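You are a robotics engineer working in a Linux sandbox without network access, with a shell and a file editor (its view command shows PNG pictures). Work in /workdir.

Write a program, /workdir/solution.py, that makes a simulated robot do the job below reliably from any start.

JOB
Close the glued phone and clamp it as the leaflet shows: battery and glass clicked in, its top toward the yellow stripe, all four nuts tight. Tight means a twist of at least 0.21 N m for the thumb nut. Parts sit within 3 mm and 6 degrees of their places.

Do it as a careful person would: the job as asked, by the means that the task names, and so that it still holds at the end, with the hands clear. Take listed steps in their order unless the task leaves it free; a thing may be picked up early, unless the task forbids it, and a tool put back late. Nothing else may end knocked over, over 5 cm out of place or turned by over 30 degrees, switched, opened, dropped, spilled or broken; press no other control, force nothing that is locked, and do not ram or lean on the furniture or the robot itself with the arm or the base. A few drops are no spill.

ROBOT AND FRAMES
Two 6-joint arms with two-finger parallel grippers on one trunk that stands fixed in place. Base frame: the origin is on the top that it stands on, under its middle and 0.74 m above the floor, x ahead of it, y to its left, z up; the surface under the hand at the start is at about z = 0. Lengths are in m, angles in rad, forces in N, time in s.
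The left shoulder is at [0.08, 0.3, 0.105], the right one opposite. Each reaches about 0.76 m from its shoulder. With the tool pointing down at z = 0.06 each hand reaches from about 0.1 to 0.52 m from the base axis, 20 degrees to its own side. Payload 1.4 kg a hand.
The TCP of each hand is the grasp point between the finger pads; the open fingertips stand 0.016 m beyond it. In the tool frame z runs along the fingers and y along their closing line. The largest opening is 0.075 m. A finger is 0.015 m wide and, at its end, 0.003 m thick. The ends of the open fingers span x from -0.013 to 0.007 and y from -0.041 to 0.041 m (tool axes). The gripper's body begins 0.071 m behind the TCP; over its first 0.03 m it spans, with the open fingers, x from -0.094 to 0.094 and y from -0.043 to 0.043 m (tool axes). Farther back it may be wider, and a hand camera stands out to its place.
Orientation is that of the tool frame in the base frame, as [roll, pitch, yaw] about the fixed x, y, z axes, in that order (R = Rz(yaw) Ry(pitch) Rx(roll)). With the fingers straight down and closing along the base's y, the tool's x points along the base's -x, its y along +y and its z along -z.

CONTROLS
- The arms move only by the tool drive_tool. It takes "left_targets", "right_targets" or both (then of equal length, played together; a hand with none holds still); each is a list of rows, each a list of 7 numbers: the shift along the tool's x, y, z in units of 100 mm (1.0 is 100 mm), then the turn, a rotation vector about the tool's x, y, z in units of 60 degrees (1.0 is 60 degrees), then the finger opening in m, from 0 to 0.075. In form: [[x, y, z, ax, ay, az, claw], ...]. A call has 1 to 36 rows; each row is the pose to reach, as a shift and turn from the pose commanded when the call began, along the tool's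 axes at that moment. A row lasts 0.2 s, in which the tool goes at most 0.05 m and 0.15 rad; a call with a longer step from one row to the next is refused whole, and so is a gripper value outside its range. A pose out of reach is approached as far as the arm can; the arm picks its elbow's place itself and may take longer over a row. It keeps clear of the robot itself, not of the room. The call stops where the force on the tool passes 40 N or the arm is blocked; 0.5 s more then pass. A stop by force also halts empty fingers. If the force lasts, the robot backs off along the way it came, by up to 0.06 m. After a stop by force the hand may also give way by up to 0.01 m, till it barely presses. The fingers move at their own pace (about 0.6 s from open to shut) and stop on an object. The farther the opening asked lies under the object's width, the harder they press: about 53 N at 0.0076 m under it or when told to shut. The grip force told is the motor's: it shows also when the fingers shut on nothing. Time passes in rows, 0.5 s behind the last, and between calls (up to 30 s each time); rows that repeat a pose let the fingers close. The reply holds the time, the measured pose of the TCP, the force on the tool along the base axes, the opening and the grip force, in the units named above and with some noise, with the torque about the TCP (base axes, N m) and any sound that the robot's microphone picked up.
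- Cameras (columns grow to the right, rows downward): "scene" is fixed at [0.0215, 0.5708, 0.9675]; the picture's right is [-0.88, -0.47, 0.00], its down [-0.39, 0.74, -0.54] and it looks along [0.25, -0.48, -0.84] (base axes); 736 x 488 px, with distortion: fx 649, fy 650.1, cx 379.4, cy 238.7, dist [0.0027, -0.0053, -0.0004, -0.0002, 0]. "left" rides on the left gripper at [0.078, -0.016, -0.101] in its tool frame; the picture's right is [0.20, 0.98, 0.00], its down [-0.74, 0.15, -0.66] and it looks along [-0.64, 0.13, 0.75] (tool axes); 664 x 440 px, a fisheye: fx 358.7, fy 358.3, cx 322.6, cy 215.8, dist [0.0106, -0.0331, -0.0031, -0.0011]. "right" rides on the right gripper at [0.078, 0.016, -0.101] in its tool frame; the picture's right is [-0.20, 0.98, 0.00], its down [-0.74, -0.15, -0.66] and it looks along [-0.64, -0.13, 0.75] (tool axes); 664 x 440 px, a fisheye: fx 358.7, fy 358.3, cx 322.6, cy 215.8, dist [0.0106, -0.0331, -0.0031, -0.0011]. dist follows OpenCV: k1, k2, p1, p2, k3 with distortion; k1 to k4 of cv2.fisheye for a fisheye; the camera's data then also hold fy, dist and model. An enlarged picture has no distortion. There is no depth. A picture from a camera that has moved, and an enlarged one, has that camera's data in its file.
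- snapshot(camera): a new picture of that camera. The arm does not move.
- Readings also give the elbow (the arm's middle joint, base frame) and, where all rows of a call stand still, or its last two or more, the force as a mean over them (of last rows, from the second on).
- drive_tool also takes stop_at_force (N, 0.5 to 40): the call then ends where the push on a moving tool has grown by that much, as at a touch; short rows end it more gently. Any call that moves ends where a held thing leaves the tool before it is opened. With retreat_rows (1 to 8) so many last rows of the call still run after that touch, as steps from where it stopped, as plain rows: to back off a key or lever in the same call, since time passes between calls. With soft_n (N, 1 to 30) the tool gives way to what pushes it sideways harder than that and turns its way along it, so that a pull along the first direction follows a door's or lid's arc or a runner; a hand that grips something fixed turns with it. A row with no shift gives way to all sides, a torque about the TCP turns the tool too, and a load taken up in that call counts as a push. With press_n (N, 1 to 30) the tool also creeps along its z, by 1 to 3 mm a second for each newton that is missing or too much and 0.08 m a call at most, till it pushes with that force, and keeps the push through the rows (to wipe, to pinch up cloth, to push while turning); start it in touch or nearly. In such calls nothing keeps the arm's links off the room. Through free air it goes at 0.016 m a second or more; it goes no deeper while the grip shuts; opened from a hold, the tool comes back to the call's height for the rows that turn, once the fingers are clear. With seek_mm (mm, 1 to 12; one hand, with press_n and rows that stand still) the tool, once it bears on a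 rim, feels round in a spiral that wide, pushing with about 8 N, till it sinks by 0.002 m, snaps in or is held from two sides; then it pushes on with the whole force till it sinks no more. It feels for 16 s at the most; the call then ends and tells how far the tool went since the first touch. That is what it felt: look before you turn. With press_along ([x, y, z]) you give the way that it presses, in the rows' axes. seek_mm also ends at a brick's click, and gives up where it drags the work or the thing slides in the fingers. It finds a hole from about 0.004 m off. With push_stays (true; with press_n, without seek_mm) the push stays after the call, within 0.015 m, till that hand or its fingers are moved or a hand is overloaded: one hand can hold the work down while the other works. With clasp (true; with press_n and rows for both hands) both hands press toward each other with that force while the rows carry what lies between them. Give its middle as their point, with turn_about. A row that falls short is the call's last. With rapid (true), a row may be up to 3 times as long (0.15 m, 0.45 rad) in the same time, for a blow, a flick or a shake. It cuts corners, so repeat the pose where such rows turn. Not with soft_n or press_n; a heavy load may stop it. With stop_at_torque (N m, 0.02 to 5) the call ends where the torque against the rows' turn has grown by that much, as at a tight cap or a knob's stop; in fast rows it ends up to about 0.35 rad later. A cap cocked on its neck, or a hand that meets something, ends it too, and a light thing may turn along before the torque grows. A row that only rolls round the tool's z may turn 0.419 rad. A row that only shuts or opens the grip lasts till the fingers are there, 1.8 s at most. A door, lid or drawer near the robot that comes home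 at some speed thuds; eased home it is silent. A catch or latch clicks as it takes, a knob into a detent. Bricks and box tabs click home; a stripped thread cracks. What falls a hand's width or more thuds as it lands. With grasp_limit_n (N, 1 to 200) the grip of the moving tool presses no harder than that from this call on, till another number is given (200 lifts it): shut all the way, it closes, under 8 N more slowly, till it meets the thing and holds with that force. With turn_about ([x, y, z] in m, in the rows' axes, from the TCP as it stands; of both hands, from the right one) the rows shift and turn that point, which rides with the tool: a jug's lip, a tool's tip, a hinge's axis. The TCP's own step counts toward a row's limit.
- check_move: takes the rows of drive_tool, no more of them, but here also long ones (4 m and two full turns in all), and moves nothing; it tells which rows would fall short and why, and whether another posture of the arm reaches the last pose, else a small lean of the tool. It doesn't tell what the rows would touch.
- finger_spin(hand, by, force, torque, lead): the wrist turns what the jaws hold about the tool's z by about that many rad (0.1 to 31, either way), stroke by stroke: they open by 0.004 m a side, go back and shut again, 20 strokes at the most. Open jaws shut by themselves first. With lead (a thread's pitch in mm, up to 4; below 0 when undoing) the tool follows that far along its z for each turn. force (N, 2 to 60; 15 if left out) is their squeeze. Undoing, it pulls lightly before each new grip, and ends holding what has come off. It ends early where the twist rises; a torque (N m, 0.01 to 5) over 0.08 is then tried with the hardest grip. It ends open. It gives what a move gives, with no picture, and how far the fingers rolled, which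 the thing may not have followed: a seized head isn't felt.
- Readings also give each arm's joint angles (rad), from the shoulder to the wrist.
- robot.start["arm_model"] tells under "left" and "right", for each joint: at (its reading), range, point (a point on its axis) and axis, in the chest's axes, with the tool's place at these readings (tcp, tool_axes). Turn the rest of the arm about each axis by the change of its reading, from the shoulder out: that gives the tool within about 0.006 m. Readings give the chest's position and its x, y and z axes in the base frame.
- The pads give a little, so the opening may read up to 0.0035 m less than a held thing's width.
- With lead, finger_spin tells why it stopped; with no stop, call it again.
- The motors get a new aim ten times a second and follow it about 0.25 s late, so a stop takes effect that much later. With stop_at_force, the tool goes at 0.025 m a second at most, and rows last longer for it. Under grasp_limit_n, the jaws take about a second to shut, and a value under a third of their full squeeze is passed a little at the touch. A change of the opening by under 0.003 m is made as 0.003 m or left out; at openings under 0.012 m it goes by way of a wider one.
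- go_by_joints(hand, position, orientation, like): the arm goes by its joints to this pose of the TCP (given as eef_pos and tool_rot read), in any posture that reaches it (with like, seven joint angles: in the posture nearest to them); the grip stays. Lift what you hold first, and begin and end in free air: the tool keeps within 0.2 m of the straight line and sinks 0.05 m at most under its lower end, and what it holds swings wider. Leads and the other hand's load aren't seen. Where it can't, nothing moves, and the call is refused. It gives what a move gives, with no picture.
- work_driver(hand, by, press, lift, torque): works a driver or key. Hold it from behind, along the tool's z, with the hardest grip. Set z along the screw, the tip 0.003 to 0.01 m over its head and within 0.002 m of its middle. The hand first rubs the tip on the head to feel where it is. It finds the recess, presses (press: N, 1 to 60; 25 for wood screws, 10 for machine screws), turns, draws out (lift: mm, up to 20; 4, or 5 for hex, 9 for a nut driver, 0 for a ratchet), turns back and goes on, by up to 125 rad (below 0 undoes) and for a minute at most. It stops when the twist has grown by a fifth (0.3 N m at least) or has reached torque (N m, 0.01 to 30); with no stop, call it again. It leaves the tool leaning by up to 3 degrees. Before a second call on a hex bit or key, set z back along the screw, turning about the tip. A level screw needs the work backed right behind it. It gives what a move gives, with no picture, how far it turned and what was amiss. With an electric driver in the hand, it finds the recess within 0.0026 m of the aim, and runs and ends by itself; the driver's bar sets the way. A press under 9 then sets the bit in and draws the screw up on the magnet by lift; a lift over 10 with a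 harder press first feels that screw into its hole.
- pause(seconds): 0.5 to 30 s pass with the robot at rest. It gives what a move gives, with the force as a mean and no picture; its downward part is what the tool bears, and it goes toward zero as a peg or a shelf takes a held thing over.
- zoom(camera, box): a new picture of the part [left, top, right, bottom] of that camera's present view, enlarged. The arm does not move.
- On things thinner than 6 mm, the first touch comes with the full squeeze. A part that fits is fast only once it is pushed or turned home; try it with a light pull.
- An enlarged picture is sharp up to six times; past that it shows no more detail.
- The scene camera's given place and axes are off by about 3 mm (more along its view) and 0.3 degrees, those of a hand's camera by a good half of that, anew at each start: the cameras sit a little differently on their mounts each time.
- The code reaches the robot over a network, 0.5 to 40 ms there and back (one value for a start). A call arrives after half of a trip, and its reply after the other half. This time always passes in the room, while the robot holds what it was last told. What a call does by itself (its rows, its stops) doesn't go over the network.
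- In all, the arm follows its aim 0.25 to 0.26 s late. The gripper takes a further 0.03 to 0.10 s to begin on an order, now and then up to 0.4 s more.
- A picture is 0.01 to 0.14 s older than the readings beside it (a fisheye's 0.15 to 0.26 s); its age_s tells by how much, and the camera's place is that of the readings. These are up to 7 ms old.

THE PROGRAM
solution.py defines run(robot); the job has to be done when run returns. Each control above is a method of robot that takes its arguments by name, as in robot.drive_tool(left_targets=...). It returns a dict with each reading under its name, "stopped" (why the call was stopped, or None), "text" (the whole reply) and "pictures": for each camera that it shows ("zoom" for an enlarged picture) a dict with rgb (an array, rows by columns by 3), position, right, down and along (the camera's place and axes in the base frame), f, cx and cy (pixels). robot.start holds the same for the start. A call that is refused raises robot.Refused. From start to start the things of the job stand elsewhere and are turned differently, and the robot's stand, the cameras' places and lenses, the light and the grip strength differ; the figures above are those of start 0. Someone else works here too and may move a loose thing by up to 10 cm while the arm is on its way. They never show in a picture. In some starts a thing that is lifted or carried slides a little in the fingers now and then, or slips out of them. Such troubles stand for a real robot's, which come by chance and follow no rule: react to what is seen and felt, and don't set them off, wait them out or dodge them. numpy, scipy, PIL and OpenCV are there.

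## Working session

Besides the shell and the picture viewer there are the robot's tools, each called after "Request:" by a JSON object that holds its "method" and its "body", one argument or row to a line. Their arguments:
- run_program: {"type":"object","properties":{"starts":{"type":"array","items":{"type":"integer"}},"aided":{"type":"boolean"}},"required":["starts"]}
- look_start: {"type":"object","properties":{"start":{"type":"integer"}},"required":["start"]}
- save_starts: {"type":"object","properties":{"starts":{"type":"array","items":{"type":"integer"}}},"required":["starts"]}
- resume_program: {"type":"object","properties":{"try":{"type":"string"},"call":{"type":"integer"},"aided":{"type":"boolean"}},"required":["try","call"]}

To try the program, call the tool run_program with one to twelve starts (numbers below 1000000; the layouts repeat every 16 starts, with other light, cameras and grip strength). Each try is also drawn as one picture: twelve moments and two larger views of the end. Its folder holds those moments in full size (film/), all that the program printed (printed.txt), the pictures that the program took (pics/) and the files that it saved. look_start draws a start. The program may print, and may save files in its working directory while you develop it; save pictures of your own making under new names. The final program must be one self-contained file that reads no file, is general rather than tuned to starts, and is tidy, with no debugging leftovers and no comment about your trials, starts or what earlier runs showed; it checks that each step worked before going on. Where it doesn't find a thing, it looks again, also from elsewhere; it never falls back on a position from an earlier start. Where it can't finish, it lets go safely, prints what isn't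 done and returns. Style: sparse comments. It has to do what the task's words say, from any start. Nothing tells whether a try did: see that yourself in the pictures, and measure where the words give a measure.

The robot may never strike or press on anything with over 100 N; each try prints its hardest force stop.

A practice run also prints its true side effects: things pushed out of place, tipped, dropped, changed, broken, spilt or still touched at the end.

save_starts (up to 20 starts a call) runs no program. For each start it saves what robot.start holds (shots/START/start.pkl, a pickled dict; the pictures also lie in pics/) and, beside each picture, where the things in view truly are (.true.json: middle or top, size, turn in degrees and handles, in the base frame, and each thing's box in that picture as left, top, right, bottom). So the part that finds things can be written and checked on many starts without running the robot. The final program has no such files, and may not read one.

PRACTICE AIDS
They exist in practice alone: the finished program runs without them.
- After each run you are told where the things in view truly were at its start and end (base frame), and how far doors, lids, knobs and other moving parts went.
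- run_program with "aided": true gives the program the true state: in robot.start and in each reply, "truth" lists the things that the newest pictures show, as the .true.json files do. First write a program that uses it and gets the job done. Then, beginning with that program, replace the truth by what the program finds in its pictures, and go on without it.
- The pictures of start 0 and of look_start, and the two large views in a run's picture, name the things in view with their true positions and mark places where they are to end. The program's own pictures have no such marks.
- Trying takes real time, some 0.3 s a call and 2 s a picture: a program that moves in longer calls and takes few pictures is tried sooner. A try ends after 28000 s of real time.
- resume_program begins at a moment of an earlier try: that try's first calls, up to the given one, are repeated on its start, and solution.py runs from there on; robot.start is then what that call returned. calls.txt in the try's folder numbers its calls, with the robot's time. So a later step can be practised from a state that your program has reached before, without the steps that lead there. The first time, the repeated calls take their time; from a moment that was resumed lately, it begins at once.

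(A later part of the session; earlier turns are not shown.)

```bash
cd /workdir && cat src/a_geom.py src/b_vision.py src/c_parts.py
```

```text
from collections import Counter, namedtuple
from functools import lru_cache

import cv2
import numpy as np
from scipy.spatial import ConvexHull
from scipy.spatial.transform import Rotation

MM = 0.001
DEG = np.pi / 180
UP = np.array([0.0, 0.0, 1.0])
UNITS = np.array([MM] * 3 + [DEG] * 3)


# ---------------------------------------------------------------- geometry

def pose(R=None, p=None):
    T = np.eye(4)
    if R is not None:
        T[:3, :3] = R
    if p is not None:
        T[:3, 3] = p
    return T


def shift(x, y, z):
    return pose(p=(x, y, z))


def turn(axis, a):
    i, j = ((1, 2), (2, 0), (0, 1))["xyz".index(axis)]
    T = np.zeros(np.shape(a) + (4, 4)) + np.eye(4)
    T[..., i, i] = T[..., j, j] = np.cos(a)
    T[..., j, i] = np.sin(a)
    T[..., i, j] = -T[..., j, i]
    return T


def flat(x, y, z, yaw):
    return shift(x, y, z) @ turn("z", yaw)


def inv(T):
    return pose(T[:3, :3].T, -T[:3, :3].T @ T[:3, 3])


def apply(T, pts):
    return np.asarray(pts, float) @ T[:3, :3].T + T[:3, 3]


def rotmat(v):
    return cv2.Rodrigues(np.array(v, float))[0]


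def rotvec(R):
    return Rotation.from_matrix(R[:3, :3]).as_rotvec()


def step(v):
    return pose(rotmat(v[3:]), v[:3])


def unstep(T):
    return np.r_[T[:3, 3], rotvec(T)]


def wrap(a, period=2 * np.pi):
    return (a + period / 2) % period - period / 2


def unit(v):
    return v / (np.linalg.norm(v, axis=-1, keepdims=True) + 1e-12)


def norm(v):
    return float(np.linalg.norm(v))


def yaw_of(T):
    return float(np.arctan2(T[1, 0] - T[0, 1], T[0, 0] + T[1, 1]))


def tilt_of(T):
    return float(np.arccos(np.clip(T[2, 2], -1, 1)))


def raised(T, dz):
    return shift(0, 0, dz) @ T


def easing(rows):
    """Shares of a way that takes so many rows at full speed, with a gentle start and end."""
    n = int(rows) + 3
    speed = np.minimum(np.minimum(np.arange(1, n + 1), np.arange(n, 0, -1)) / 3, 1)
    return np.cumsum(speed) / speed.sum()


def blend(A, B, s):
    return pose(A[:3, :3] @ rotmat(s * rotvec(inv(A) @ B)), (1 - s) * A[:3, 3] + s * B[:3, 3])


# ---------------------------------------------------------------- arm kinematics

ROOT = {"left": np.array([0.06, 0.3, 0.1051]), "right": np.array([0.06, -0.3, 0.1051])}
SHOULDER, UPPER, FORE, FORE_BEND, WRIST = 0.02, 0.264, 0.2522, 0.2402, 0.0741
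TOOL = shift(0.044, 0, 0.1662)
Q_LOW = np.array([-2.5, -1.53, 0.56, -1.535, -1.53, -2.059])
Q_HIGH = np.array([2.5, 2.05, 3.05, 1.535, 1.53, 2.059])


def links(side, q):
    """Frames at the six joints, then the tool, for one or many postures."""
    q = np.transpose(q)
    a = shift(*ROOT[side]) @ turn("z", q[0])
    b = a @ shift(SHOULDER, 0, 0) @ turn("y", q[1])
    c = b @ shift(0, 0, UPPER) @ turn("y", q[2] - FORE_BEND)
    d = c @ shift(0, 0, FORE) @ turn("y", q[3] + FORE_BEND)
    e = d @ shift(0, 0, WRIST) @ turn("x", q[4])
    f = e @ turn("z", q[5])
    return a, b, c, d, e, f, f @ TOOL


def forward(side, q):
    return links(side, q)[-1]


def inverse(side, T):
    """Joint angles of the elbow-up posture for one or many poses; NaN beyond the arm's length."""
    W = T @ inv(TOOL)
    x, y, z = np.moveaxis(W[..., :3, 3] - ROOT[side], -1, 0)
    az = np.arctan2(y, x)
    cos, sin = np.cos(az)[..., None], np.sin(az)[..., None]
    out, across = cos * W[..., 0, :3] + sin * W[..., 1, :3], cos * W[..., 1, :3] - sin * W[..., 0, :3]
    pitch = np.arctan2(out[..., 2], W[..., 2, 2]) % (2 * np.pi)
    side_lean = -np.arcsin(np.clip(across[..., 2], -1, 1))
    roll = np.arctan2(across[..., 0], across[..., 1])
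    r = np.hypot(x, y) - SHOULDER - WRIST * np.sin(pitch)
    h = z - WRIST * np.cos(pitch)
    c = (r * r + h * h - UPPER ** 2 - FORE ** 2) / (2 * UPPER * FORE)
    bend = np.arccos(np.where(np.abs(c) < 0.995, c, np.nan))
    lift = np.arctan2(r, h) - np.arctan2(FORE * np.sin(bend), UPPER + FORE * c)
    elbow = bend + FORE_BEND
    return np.stack([az, lift, elbow, pitch - lift - elbow, side_lean, roll], -1)


def leeway(q):
    """Smallest distance of a joint from its limits, in rad."""
    return np.nan_to_num(np.minimum(q - Q_LOW, Q_HIGH - q).min(-1), nan=-1.0)


def jacobian(side, q, point):
    """Motion (shift, turn; base axes) per joint motion of a point given in the tool's frame."""
    frames = links(side, q)
    tip = apply(frames[-1], point)
    axes = np.array([F[:3, k] for F, k in zip(frames, (2, 1, 1, 1, 0, 2))])
    arms = tip - np.array([F[:3, 3] for F in frames[:6]])
    return np.vstack([np.cross(axes, arms).T, axes.T])


def tool_down(p, yaw, tilt=0.0):
    """Tool pose at p: the camera looks toward yaw, the fingers lean that way by tilt."""
    return flat(*p, yaw) @ turn("y", np.pi - tilt)


# ---------------------------------------------------------------- pictures

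class Picture:
    def __init__(self, data):
        self.rgb = data["rgb"]
        self.focal = np.array([data["f"], data.get("fy", data["f"])], float)
        self.centre = np.array([data["cx"], data["cy"]], float)
        self.fisheye = data.get("model") == "fisheye"
        self.dist = np.array(data.get("dist", np.zeros(5)), float)
        u, _, vt = np.linalg.svd(np.array([data["right"], data["down"], data["along"]]).T)
        self.pose = pose(u @ vt, data["position"])
        self.size = np.array(self.rgb.shape[1::-1])
        self.blurs = {}

    def warp(self, r):
        k = self.dist
        if not self.fisheye:
            return r * (1 + k[0] * r ** 2 + k[1] * r ** 4)
        t = np.arctan(r)
        return t * (1 + t * t * (k[0] + t * t * (k[1] + t * t * (k[2] + t * t * k[3]))))

    def project(self, X):
        """Pixels of points given in the camera's frame."""
        X = np.asarray(X, float)
        xy = X[..., :2] / np.maximum(X[..., 2:], 0.3 * np.linalg.norm(X, axis=-1, keepdims=True))
        r = np.linalg.norm(xy, axis=-1, keepdims=True) + 1e-12
        return xy / r * self.warp(r) * self.focal + self.centre

    def rays(self, uv):
        xy = (np.asarray(uv, float) - self.centre) / self.focal
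        d = np.linalg.norm(xy, axis=-1, keepdims=True) + 1e-12
        if self.fisheye or self.dist.any():
            table = np.tan(np.linspace(0, 1.25, 600))
            xy = xy / d * np.interp(d, self.warp(table), table)
        return unit(np.concatenate([xy, np.ones_like(d)], -1))

    def shows(self, X, margin=2.0):
        uv = self.project(X)
        ahead = X[..., 2] > 0.52 * np.linalg.norm(X, axis=-1)
        return ahead & (uv > margin).all(-1) & (uv < self.size - 1 - margin).all(-1)

    def blurred(self, sigma):
        if sigma not in self.blurs:
            self.blurs[sigma] = cv2.GaussianBlur(self.rgb.astype(np.float32), (0, 0), sigma)
        return self.blurs[sigma]


# ---------------------------------------------------------------- shapes

# A cue weighs the change of log colour across an edge; it is positive toward the part.
BRIGHT = np.array([1, 1, 1]) / 3
WHITE = np.array([0.0, 0.2, 0.8])
GREEN = np.array([-0.7, 1.0, -0.3])
BLUE = np.array([-1.0, 0.0, 1.0])
YELLOW = np.array([0.5, 0.5, -1.0])
COPPER = np.array([1.0, -0.5, -0.5])
DARK = np.array([-1.0, 0.0, 0.0])
ANY = np.zeros(3)


def rect(x0, x1, y0, y1):
    return np.array([[x0, y0], [x1, y0], [x1, y1], [x0, y1]], float)


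def ring(x, y, r, n=16):
    a = (np.arange(n) + 0.5) * 2 * np.pi / n
    return np.c_[x + r * np.cos(a), y + r * np.sin(a)]


def rounded(hx, hy, r, n=3):
    a = np.linspace(0, np.pi / 2, n + 1)
    return np.vstack([np.c_[sx * (hx - r) + r * np.cos(a + k * np.pi / 2), sy * (hy - r) + r * np.sin(a + k * np.pi / 2)]
                      for k, (sx, sy) in enumerate([(1, 1), (-1, 1), (-1, -1), (1, -1)])])


class Shape:
    """Edges to look for and convex solids that hide them; built in mm, kept in m."""

    def __init__(self, spacing=2.0, graze=0.08):
        self.spacing, self.graze = spacing, graze
        self.edges = np.zeros((0, 8, 3))
        self.rods = []
        self.solids, self.hulls = [], []
        self.points = np.zeros((0, 3))

    def edge(self, a, b, n1, n2, outer, crease):
        """Edge a-b with face 1 on its left; a cue of None leaves that case out."""
        a, b = np.array(a, float), np.array(b, float)
        d, length = unit(b - a), norm(b - a)
        count = max(1, int(length / self.spacing + 0.37))
        rows = np.zeros((count, 8, 3))
        rows[:, 0] = (a + np.outer((np.arange(count) + 0.5) / count, b - a)) * MM
        cues = [np.full(3, np.nan) if c is None else c for c in (outer, crease)]
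        rows[:, 1:] = [d, n1, n2, np.cross(n1, d), np.cross(d, n2), *cues]
        self.edges = np.concatenate([self.edges, rows])

    def solid(self, points):
        points = np.array(points, float) * MM
        planes = ConvexHull(points).equations
        self.solids.append(planes[np.unique(planes.round(6), axis=0, return_index=True)[1]])
        self.hulls.append(points)
        self.points = np.vstack([self.points, points])

    def block(self, poly, z0, z1):
        self.solid([[x, y, z] for x, y in poly for z in (z0, z1)])

    def rim(self, poly, z, outer, crease, up=1):
        for a, b in zip(poly, np.roll(poly, -1, 0)):
            side = unit(np.array([b[1] - a[1], a[0] - b[0], 0]))
            self.edge([*a, z], [*b, z], *((UP, side) if up > 0 else (side, -UP)), outer, crease)

    def corners(self, poly, z0, z1, outer):
        sides = unit(np.c_[(np.roll(poly, -1, 0) - poly)[:, ::-1] * [1, -1], np.zeros(len(poly))])
        for i, p in enumerate(poly):
            self.edge([*p, z0], [*p, z1], sides[i - 1], sides[i], outer, None)

    def prism(self, poly, z0, z1, outer, crease=BRIGHT):
        self.block(poly, z0, z1)
        self.rim(poly, z1, outer, crease)
        self.rim(poly, z0, outer, None, up=-1)
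        self.corners(poly, z0, z1, outer)

    def decal(self, poly, z, cue):
        for a, b in zip(poly, np.roll(poly, -1, 0)):
            self.edge([*a, z], [*b, z], UP, UP, None, cue)

    def hole(self, x, y, r, z, cue=-BRIGHT):
        self.decal(ring(x, y, r), z, cue)

    def rod(self, x, y, r, z0, z1, cue):
        count = max(1, int((z1 - z0) / self.spacing + 0.37))
        for z in z0 + (np.arange(count) + 0.5) / count * (z1 - z0):
            self.rods.append([x * MM, y * MM, z * MM, r * MM, *cue])

    def facing(self, eye):
        """Edge points turned to the eye: place, tangent, way into the part, cue."""
        P, D, n1, n2, f1, f2, outer, crease = self.edges.transpose(1, 0, 2)
        view = unit(eye - P)
        one, two = (n1 * view).sum(1), (n2 * view).sum(1)
        cue = np.where(((one > 0) & (two > 0))[:, None], crease, outer)
        keep = (np.maximum(one, two) > self.graze) & ~np.isnan(cue[:, 0])
        keep &= (np.minimum(one, two) <= 0) | (np.minimum(one, two) > self.graze)
        found = [np.stack([P, D, np.where((one > 0)[:, None], f1, f2), cue], 1)[keep]]
        if self.rods:
            rods = np.array(self.rods)
            to = (eye - rods[:, :3]) * [1, 1, 0]
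            c = np.minimum(rods[:, 3:4] / np.linalg.norm(to, axis=1, keepdims=True), 1)
            for sign in (1, -1):
                out = unit(to) * c + sign * np.cross(UP, unit(to)) * np.sqrt(1 - c * c)
                found.append(np.stack([rods[:, :3] + out * rods[:, 3:4], np.tile(UP, (len(rods), 1)), -out,
                                       rods[:, 4:]], 1)[c[:, 0] < 0.5])
        return np.concatenate(found)

    def hides(self, eye, P, grow):
        """Which of the points lie behind a solid."""
        hidden = np.zeros(len(P), bool)
        for planes in self.solids:
            room = grow - planes[:, 3] - planes[:, :3] @ eye
            rate = (P - eye) @ planes[:, :3].T
            t = room / np.where(np.abs(rate) < 1e-12, 1e-12, rate)
            first = np.where(rate < -1e-12, t, 0).max(1)
            last = np.where(rate > -1e-12, t, 1).min(1)
            hidden |= first < np.minimum(last, 1)
        return hidden


# ---------------------------------------------------------------- fitting shapes to pictures

def loose(*sigma):
    """A spread from shifts in mm and turns in degrees."""
    return np.diag(UNITS * sigma)[:, np.array(sigma) > 0]


class Body:
    """A shape on its parent or the camera, free to leave its nominal pose by spread @ z with z about 1."""

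    def __init__(self, shape, nominal, parent=None, spread=None, seen=True, margin=1.5 * MM):
        self.shape, self.nominal, self.parent, self.seen, self.margin = shape, nominal, parent, seen, margin
        self.spread = np.zeros((6, 0)) if spread is None else spread
        self.z = np.zeros(self.spread.shape[1])
        self.cov = np.eye(len(self.z))
        self.count = self.matched = self.shown = 0

    @property
    def delta(self):
        return self.spread @ self.z

    @property
    def local(self):
        return self.nominal @ step(self.delta)

    @property
    def pose(self):
        return self.local if self.parent is None else self.parent.pose @ self.local

    @property
    def chain(self):
        return [self] + ([] if self.parent is None else self.parent.chain)

    @property
    def support(self):
        return self.matched / max(self.count, 1)


class Edges:
    """The edge points of some bodies that a picture should show."""

    def __init__(self, picture, bodies):
        self.picture = picture
        poses = [b.pose for b in bodies]
        rows, owner, facing = [np.zeros((0, 4, 3))], [np.zeros(0, int)], np.ones(len(bodies))
        for i, (b, T) in enumerate(zip(bodies, poses)):
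            if b.shape is not None and b.seen:
                e = b.shape.facing(inv(T)[:3, 3])
                facing[i] = max(len(e), 1)
                e[:, :3] = e[:, :3] @ T[:3, :3].T
                e[:, 0] += T[:3, 3]
                rows.append(e[picture.shows(e[:, 0], 4)])
                owner.append(np.full(len(rows[-1]), i))
        rows, owner = np.concatenate(rows), np.concatenate(owner)
        roots = np.array([id(b.chain[-1]) for b in bodies])
        for b, T, root in zip(bodies, poses, roots):
            if b.shape is not None and b.shape.solids and len(rows):
                back, kin = inv(T), roots[owner] == root
                P, hidden = apply(back, rows[:, 0]), np.zeros(len(rows), bool)
                for group, grow in ((kin, -0.25 * MM), (~kin, b.margin)):
                    if group.any():
                        hidden[group] = b.shape.hides(back[:3, 3], P[group], grow)
                rows, owner = rows[~hidden], owner[~hidden]
        self.shown = np.bincount(owner, minlength=len(bodies)) / facing
        X, eps = rows[:, 0], 1e-5
        uv = picture.project(X)
        slopes = np.stack([(picture.project(X + eps * a) - uv) / eps for a in np.eye(3)], -1)
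        along = np.einsum("nij,nj->ni", slopes, rows[:, 1])
        normal = unit(along)[:, ::-1] * [1, -1]
        normal *= np.where((np.einsum("nij,nj->ni", slopes, rows[:, 2]) * normal).sum(1) < 0, -1, 1)[:, None]
        gain = np.einsum("ni,nij->nj", normal, slopes)
        self.X, self.uv, self.normal, self.gain, self.cue, self.owner = X, uv, normal, gain, rows[:, 3], owner
        self.weight = np.clip(np.linalg.norm(along, axis=1) / np.linalg.norm(gain, axis=1), 0.05, 1)
        self.pixel = max(1.0, float(np.sqrt(picture.focal[0] / 450)))

    def jacobian(self, bodies, columns):
        """Pixel shift along each normal per sigma of each freedom."""
        J = np.zeros((len(self.X), sum(len(c) for c in columns)))
        for b, cols in zip(bodies, columns):
            if len(cols):
                moved = np.array([any(a is b for a in other.chain) for other in bodies])[self.owner]
                T = b.pose
                axes = T[:3, :3] @ rotmat(b.delta[3:]).T
                g = self.gain[moved]
                J[np.ix_(moved, cols)] = np.c_[g @ axes, np.cross(self.X[moved] - T[:3, 3], g) @ axes] @ b.spread
        return J

    def search(self, radius, keep=3):
        """The likeliest colour steps along each normal: offsets in pixels, and weights."""
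        pace = float(max(0.7, 2.0 ** np.round(np.log2(radius / 14))))
        n = int(radius / pace) + 4
        t = np.arange(-n, n + 1) * pace
        side = self.normal[:, ::-1] * [1, -1]
        image, line = self.picture.blurred(max(0.7, 0.8 * pace)), 0
        for s in (-1.5, 0, 1.5):
            at = (self.uv + s * self.pixel * side)[:, None] + t[None, :, None] * self.normal[:, None]
            line = line + cv2.remap(image, at.astype(np.float32), None, cv2.INTER_LINEAR,
                                    borderMode=cv2.BORDER_REPLICATE) / 3
        slope = np.linalg.norm(line[:, 2:] - line[:, :-2], axis=2)[:, 1:-1]
        logs = np.log(line + 8)
        change = np.einsum("nlc,nc->nl", logs[:, 4:] - logs[:, :-4], self.cue.astype(np.float32))
        fits = np.where(self.cue.any(1)[:, None], np.clip(change / 0.12, 0, 1), 0.7)[:, 1:-1]
        before, mid, after = slope[:, :-2], slope[:, 1:-1], slope[:, 2:]
        score = ((mid > before) & (mid >= after) & (mid > 3)) * fits * mid / (mid + 14)
        best = np.argsort(-score, axis=1)[:, :keep]
        fine = 0.5 * (before - after) / np.minimum(before - 2 * mid + after, -1e-3)
        offsets = t[3:-3][best] + pace * np.clip(np.take_along_axis(fine, best, 1), -0.5, 0.5)
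        return offsets, np.take_along_axis(score, best, 1)


def fit(pictures, bodies, reach=(8, 3, 1.2)):
    """Moves the bodies onto the edges in pictures from one camera place; reach (mm) narrows pass by pass."""
    sizes = np.cumsum([0] + [len(b.z) for b in bodies])
    columns = [np.arange(a, b) for a, b in zip(sizes, sizes[1:])]
    z, H, seen = np.concatenate([b.z for b in bodies]), np.eye(sizes[-1]), []
    for far in reach:
        seen = [e for e in (Edges(p, bodies) for p in pictures) if len(e.X)]
        if not seen:
            break
        J, offsets, scores, wide, fine = [], [], [], [], []
        for e in seen:
            J.append(e.jacobian(bodies, columns))
            radius = max(far * MM * float(np.median(np.linalg.norm(e.gain, axis=1))), 3 * e.pixel)
            e.offsets, e.scores = e.search(radius)
            offsets.append(e.offsets)
            scores.append(e.scores)
            fine.append(np.full(len(e.X), 0.6 * e.pixel))
            wide.append(np.clip(1.5 * np.linalg.norm(J[-1], axis=1), fine[-1], radius / 2))
        J, offsets, scores, wide, fine = map(np.concatenate, (J, offsets, scores, wide, fine))
        weight = np.concatenate([e.weight for e in seen])
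        dz = np.zeros(len(z))
        for narrow in (1, 1, 0.7, 0.7, 0.5, 0.5, 0.35, 0.35, 0.25, 0.25):
            spread = np.maximum(wide * narrow, fine)
            miss = offsets - (J @ dz)[:, None]
            belief = scores * np.exp(-0.5 * (miss / spread[:, None]) ** 2)
            total = belief.sum(1) + 1e-9
            w = weight * total / (total + 0.15) / (2.5 * spread) ** 2
            H = np.eye(len(z)) + J.T @ (J * w[:, None])
            dz = np.linalg.solve(H, J.T @ (w * (belief * offsets).sum(1) / total) - z)
        z = z + dz
        for b, cols in zip(bodies, columns):
            b.z = z[cols]
    cov = np.linalg.inv(H)
    if seen:
        hit = ((np.abs(offsets - (J @ dz)[:, None]) < 2.2 * fine[:, None]) & (scores > 0.15)).any(1)
        owner = np.concatenate([e.owner for e in seen])
    for i, (b, cols) in enumerate(zip(bodies, columns)):
        b.cov = cov[np.ix_(cols, cols)]
        b.count = float(weight[owner == i].sum()) if seen else 0
        b.matched = float(weight[hit & (owner == i)].sum()) if seen else 0
        b.shown = max((e.shown[i] for e in seen), default=0)


# ---------------------------------------------------------------- the parts (mm; z = 0 at the foot)

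X_AXIS, Y_AXIS = np.eye(3)[:2]
STUDS = [(-42, -55), (42, 55), (42, -55), (-42, 55)]
PLATE, STUD_TOP = 15, 60


def mirrored(shape, sign, a, b, n1, n2, outer, crease):
    m = np.array([1, sign, 1])
    a, b = (a, b)[::sign]
    shape.edge(m * a, m * b, m * unit(np.array(n1, float)), m * unit(np.array(n2, float)), outer, crease)


def base_shape():
    s = Shape(3.0, graze=0.4)
    s.prism(rect(-95, 95, -70, 70), 0.5, 14.5, DARK, None)
    s.decal(rect(-90.1, -82, -60, 60), 15.1, YELLOW)
    s.spacing = 1.5
    for x, y in STUDS:
        s.block(ring(x, y, 2.5, 8), PLATE, STUD_TOP)
        s.rod(x, y, 3, 46, 59, ANY)
        s.rod(x, y, 2.7, 20, 43, ANY)
        s.decal(ring(x, y, 2.2, 10), 60.3, ANY)
        s.decal(ring(np.sign(x) * 42.7, np.sign(y) * 18, 1.4, 8), 22.3, BRIGHT)
    return s


def cradle_shape():
    s = Shape(1.5)
    floor, knee, top = 7.5, 19.5, 22.5
    s.block(rect(-22, 22, -36, 36), 0, floor)
    s.rim(rect(-22, 22, -36, 36), 0, GREEN, None, up=-1)
    s.corners(rect(-22, 22, -36, 36), 0, floor, GREEN)
    s.solid([[x, y, z] for y in (-36, 36) for x, z in [(14, floor), (22, floor), (22, top), (17, top), (14, knee)]])
    back, side = unit(np.array([-1.0, 0, 1])), (0, -1, 1)
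    s.edge([-22, 36, floor], [-22, -36, floor], UP, -X_AXIS, GREEN, BRIGHT)
    s.edge([22, -36, top], [22, 36, top], UP, X_AXIS, GREEN, BRIGHT)
    s.edge([17, 36, top], [17, -36, top], UP, back, GREEN, BRIGHT)
    s.edge([14, 29.7, knee], [14, -29.7, knee], back, -X_AXIS, GREEN, BRIGHT)
    for g in (1, -1):
        s.solid([[x, g * y, z] for x in (-8, 14)
                 for y, z in [(29.7, floor), (36, floor), (36, top), (32.7, top), (29.7, knee)]])
        mirrored(s, g, [-8, 36, floor], [-22, 36, floor], UP, Y_AXIS, GREEN, BRIGHT)
        mirrored(s, g, [14, 36, top], [-8, 36, top], UP, Y_AXIS, GREEN, BRIGHT)
        mirrored(s, g, [22, 36, top], [17, 36, top], UP, Y_AXIS, GREEN, BRIGHT)
        mirrored(s, g, [-8, 36, top], [-8, 32.7, top], UP, -X_AXIS, GREEN, BRIGHT)
        mirrored(s, g, [-8, 32.7, top], [14, 32.7, top], UP, side, None, BRIGHT)
        mirrored(s, g, [-8, 29.7, knee], [14, 29.7, knee], side, -Y_AXIS, None, BRIGHT)
        mirrored(s, g, [-8, 36, floor], [-8, 36, top], Y_AXIS, -X_AXIS, GREEN, None)
        mirrored(s, g, [22, 36, floor], [22, 36, top], X_AXIS, Y_AXIS, GREEN, None)
        s.hole(-8, g * 18, 3.7, floor, -GREEN / 2 - BRIGHT)
    return s


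def phone_shape():
    s = Shape(2.0)
    outline = rounded(64, 29, 8)
    s.block(outline, 0, 1.3)
    for g in (1, -1):
        s.block(rect(-58, 58, *sorted([g * 27.6, g * 29])), 0, 7)
        s.block(rect(*sorted([g * 62.6, g * 64]), -23, 23), 0, 7)
    s.rim(outline, 0.2, COPPER, None, up=-1)
    for inset, cue in ((0.36, -BRIGHT), (1.08, BRIGHT)):
        s.decal(rounded(64 - inset, 29 - inset, 8 - inset), 7.1, cue)
    s.spacing = 1.0
    for inlay, cue in ((rect(-59, -41.1, -24, 24), GREEN), (rect(45.45, 58.45, -23, 23), DARK)):
        s.block(inlay, 1.3, 4.45)
        s.rim(inlay, 4.45, cue, None)
        s.rim(inlay, 1.4, cue, None, up=-1)
    for chip in (rect(-55.4, -46.5, 9.5, 18.5), rect(-55.9, -44.05, -20, -0.1)):
        s.decal(chip, 5.03, -GREEN)
    return s


def battery_shape():
    """A box whose edges are rounded, each in facets of 30 degrees."""
    s, r = Shape(graze=0.0), 0.9
    s.block(rect(-38.7, 38.7, -16.7, 16.7), 0.3, 3.7)
    for out, half, length in [(g * axis, *size) for g in (1, -1) for axis, *size in ((X_AXIS, 39, 16), (Y_AXIS, 17, 38))]:
        along, s.spacing = np.cross(UP, out) * length, length / 16
        for angle in range(15, 180, 30):
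            n1, n, n2 = (np.cos(a * DEG) * UP + np.sin(a * DEG) * out for a in (angle - 15, angle, angle + 15))
            at = (half - r) * out + (4 - r if angle < 90 else r) * UP + r * n
            s.edge(at - along, at + along, n1, n2, WHITE if angle < 90 else BLUE, BRIGHT if angle == 45 else None)
    return s


def glass_shape():
    s = Shape(2.0)
    s.prism(rounded(64, 29, 7.7), 1.5, 4, WHITE, None)
    s.decal(rect(-48, 52, -26, 26), 4, -WHITE)
    s.edge([-26, -24, 4], [-26, 24, 4], UP, UP, None, YELLOW)
    s.decal(rect(-57.6, -54.6, -9, 9), 4, -BRIGHT)
    return s


def pad_shape():
    s = Shape(2.0)
    outline = rounded(63.5, 28.5, 8)
    s.block(outline, 0, 10)
    s.rim(outline, 10, (BLUE + WHITE) / 2, BRIGHT)
    s.rim(outline, 0, COPPER, None, up=-1)
    for a, b in zip(outline, np.roll(outline, -1, 0)):
        n = unit(np.array([b[1] - a[1], a[0] - b[0], 0]))
        s.edge([*a, 4.2], [*b, 4.2], n, n, None, -COPPER)
    s.prism(rect(-17.5, 17.5, -8.8, 8.8), 10, 25.5, -BRIGHT, None)
    return s


def sleeve_shape():
    s = Shape(1.0)
    s.block(ring(0, 0, 10), 0, 28)
    s.rim(ring(0, 0, 10.03, 40), 28, ANY, ANY)
    s.rim(ring(0, 0, 10.03, 40), 0, ANY, None, up=-1)
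    s.rod(0, 0, 10, 1, 27, ANY)
    s.hole(0, 0, 3.6, 28)
    return s


def bar_shape():
    s = Shape(1.5)
    s.prism(rect(-10, 10, -67, 67), 0, 10, BLUE)
    for y in (-55, 55):
        s.hole(0, y, 3.8, 10, -BLUE / 2 - BRIGHT)
    return s


def nut_shape():
    s = Shape(1.0)
    s.prism(ring(0, 0, 14.1, 12), 5, 15, YELLOW, ANY)
    s.hole(0, 0, 3.4, 15)
    s.block(ring(0, 0, 8), 0, 5)
    s.rim(ring(0, 0, 8), 0, YELLOW, None, up=-1)
    return s


def finger_shape(g):
    """The finger on the +y (g = 1) or -y side, its pad at y = 0."""
    s = Shape(1.5, graze=0.02)
    mirrored(s, g, [-7.15, -0.2, 13], [-44.1, 1.72, -29], -Y_AXIS, (-1, 0, 0.8), -BRIGHT, None)
    mirrored(s, g, [4, -0.2, 15], [-4, -0.2, 15], -Y_AXIS, UP, -BRIGHT, None)
    mirrored(s, g, [6.84, 3.7, 10], [7.19, 8.48, -16], (0, 1, 0.2), X_AXIS, -BRIGHT, None)
    mirrored(s, g, [7.28, 12.04, -23], [7.13, 21.39, -45], (0, 1, 0.5), X_AXIS, -BRIGHT, None)
    for sections in ([(15, -5.4, 0, 2.8), (-19, -35, 1.2, 9.5)], [(-19, -35, 1.2, 9.5), (-46, -59, 2.4, 22)],
                     [(-46, -59, 2.4, 22), (-62, -92, 2.8, 24)]):
        s.solid([[x, g * y, z] for z, back, inner, outer in sections for x in (back, 7.2) for y in (inner, outer)])
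    return s


def palm_shape():
    s = Shape()
    s.block(rect(-94, 16, -50, 50), -100, -56)
    return s


def leaflet_shape():
    """Origin at the middle of its foot, x toward the wall that it leans to."""
    s, lean = Shape(8.0), 30 * DEG
    s.decal(rect(-210, 210, 0, 301), 0, WHITE)
    for dark in ([[-194, 206], [-123, 188], [-105, 228], [-169, 244]], [[-77, 33], [7, 10], [28, 57], [-47, 75]],
                 rect(81, 174, 11, 80)):
        s.decal(np.array(dark, float), 0, -BRIGHT)
    axes = np.array([[0, -1, 0], [np.sin(lean), 0, np.cos(lean)], [-np.cos(lean), 0, np.sin(lean)]])
    s.edges[:, :6] = s.edges[:, :6] @ axes
    s.edges[:, 0, 2] += 2 * MM
    return s


FINGERS = {g: finger_shape(g) for g in (1, -1)}
PALM = palm_shape()
LEAFLET = leaflet_shape()
TIP = 16 * MM


class Kind:
    """A sort of part; lengths are given in mm.

    mark:  a patch that stands out from its surround: cue, x, z, length, width, gap to the surround, least contrast
    tint:  the log of red and of blue over green in that patch
    proof: the share of its edges that a picture has to show
    turns: how many turns about z leave it alike
    grips: x, y, height of the fingertips, yaw, width, cost
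    give:  how far the fingertips may be off that height
    room:  how much wider than the part the fingers open to take it
    mat:   the dark mat on whose stand it is laid out"""

    def __init__(self, name, shape, mark, tint, proof, turns=1, grips=(), give=1.2, room=14, mat=None):
        self.name, self.shape, self.mark, self.tint, self.proof = name, shape, mark, np.array(tint), proof
        self.turns, self.grips, self.give, self.room, self.mat = turns, grips, give, room * MM, mat
        self.size = shape.points.max(0)
        self.height = self.size[2]
        self.radius = np.linalg.norm(shape.points[:, :2], axis=1).max()
        self.alike = np.array([turn("z", 2 * np.pi * k / turns) for k in range(turns)])


BASE = Kind("base", base_shape(), (YELLOW, -86, 15, 6, 120, 6, 0.25), (0.22, -1.1), 0.6)
CRADLE = Kind("cradle", cradle_shape(), (GREEN, 0, 12, 44, 70, 10, 0.15), (-0.57, -0.37), 0.6, 1,
              [(18, 0, 10.5, yaw, 8, 0) for yaw in (90, -90)] + [(1, y, 10.5, 180, 6.3, 2) for y in (-32.85, 32.85)])
PHONE = Kind("phone", phone_shape(), (COPPER, 2, 2, 84, 54, 9, 0.1), (0.27, -0.46), 0.64, 1,
             [(0, 0, z, yaw, 58, cost) for yaw in (0, 180) for z, cost in ((-1, 0), (2, 1))], mat=rect(-85, 85, -47, 143))
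BATTERY = Kind("battery", battery_shape(), (WHITE, 0, 4, 74, 32, 4, 0.08), (0, -0.01), 0.64, 2,
               [(0, 0, 0.8, 0, 34, 0)], 0.6, 8, mat=rect(-85, 85, -149, 149))
GLASS = Kind("glass", glass_shape(), (YELLOW, -37, 4, 20, 46, 3, 0.25), (0.25, -1.3), 0.82, 1,
             [(0, 0, 0.8, yaw, 58, 0) for yaw in (0, 180)], 0.6, mat=rect(-85, 85, -143, 47))
PAD = Kind("pad", pad_shape(), (-BRIGHT, 0, 20, 34, 18, 7, 0.25), (0, -0.02), 0.66, 2,
           [(0, 0, 13, 0, 17.6, 0), (0, 0, 13, 90, 35, 0.5)])
SLEEVE = Kind("sleeve", sleeve_shape(), (-BRIGHT, 0, 28, 5, 5, 2, 0.08), (0.03, -0.08), 0.72, 24, [(0, 0, 15, 0, 20, 0)], 1.6)
BAR = Kind("bar", bar_shape(), (BLUE, 0, 8, 18, 128, 6, 0.25), (-0.33, 0.47), 0.8, 2,
           [(0, y, 2.5, 90, 20, abs(y) / 20) for y in (0, -20, 20)])
NUT = Kind("nut", nut_shape(), (YELLOW, 0, 13, 22, 22, 8, 0.2), (0.22, -0.9), 0.7, 12, [(0, 0, 4, 0, 27.3, 0)])
KINDS = [BASE, PHONE, GLASS, CRADLE, BAR, PAD, BATTERY, NUT, SLEEVE]
STAND = 12 * MM
```

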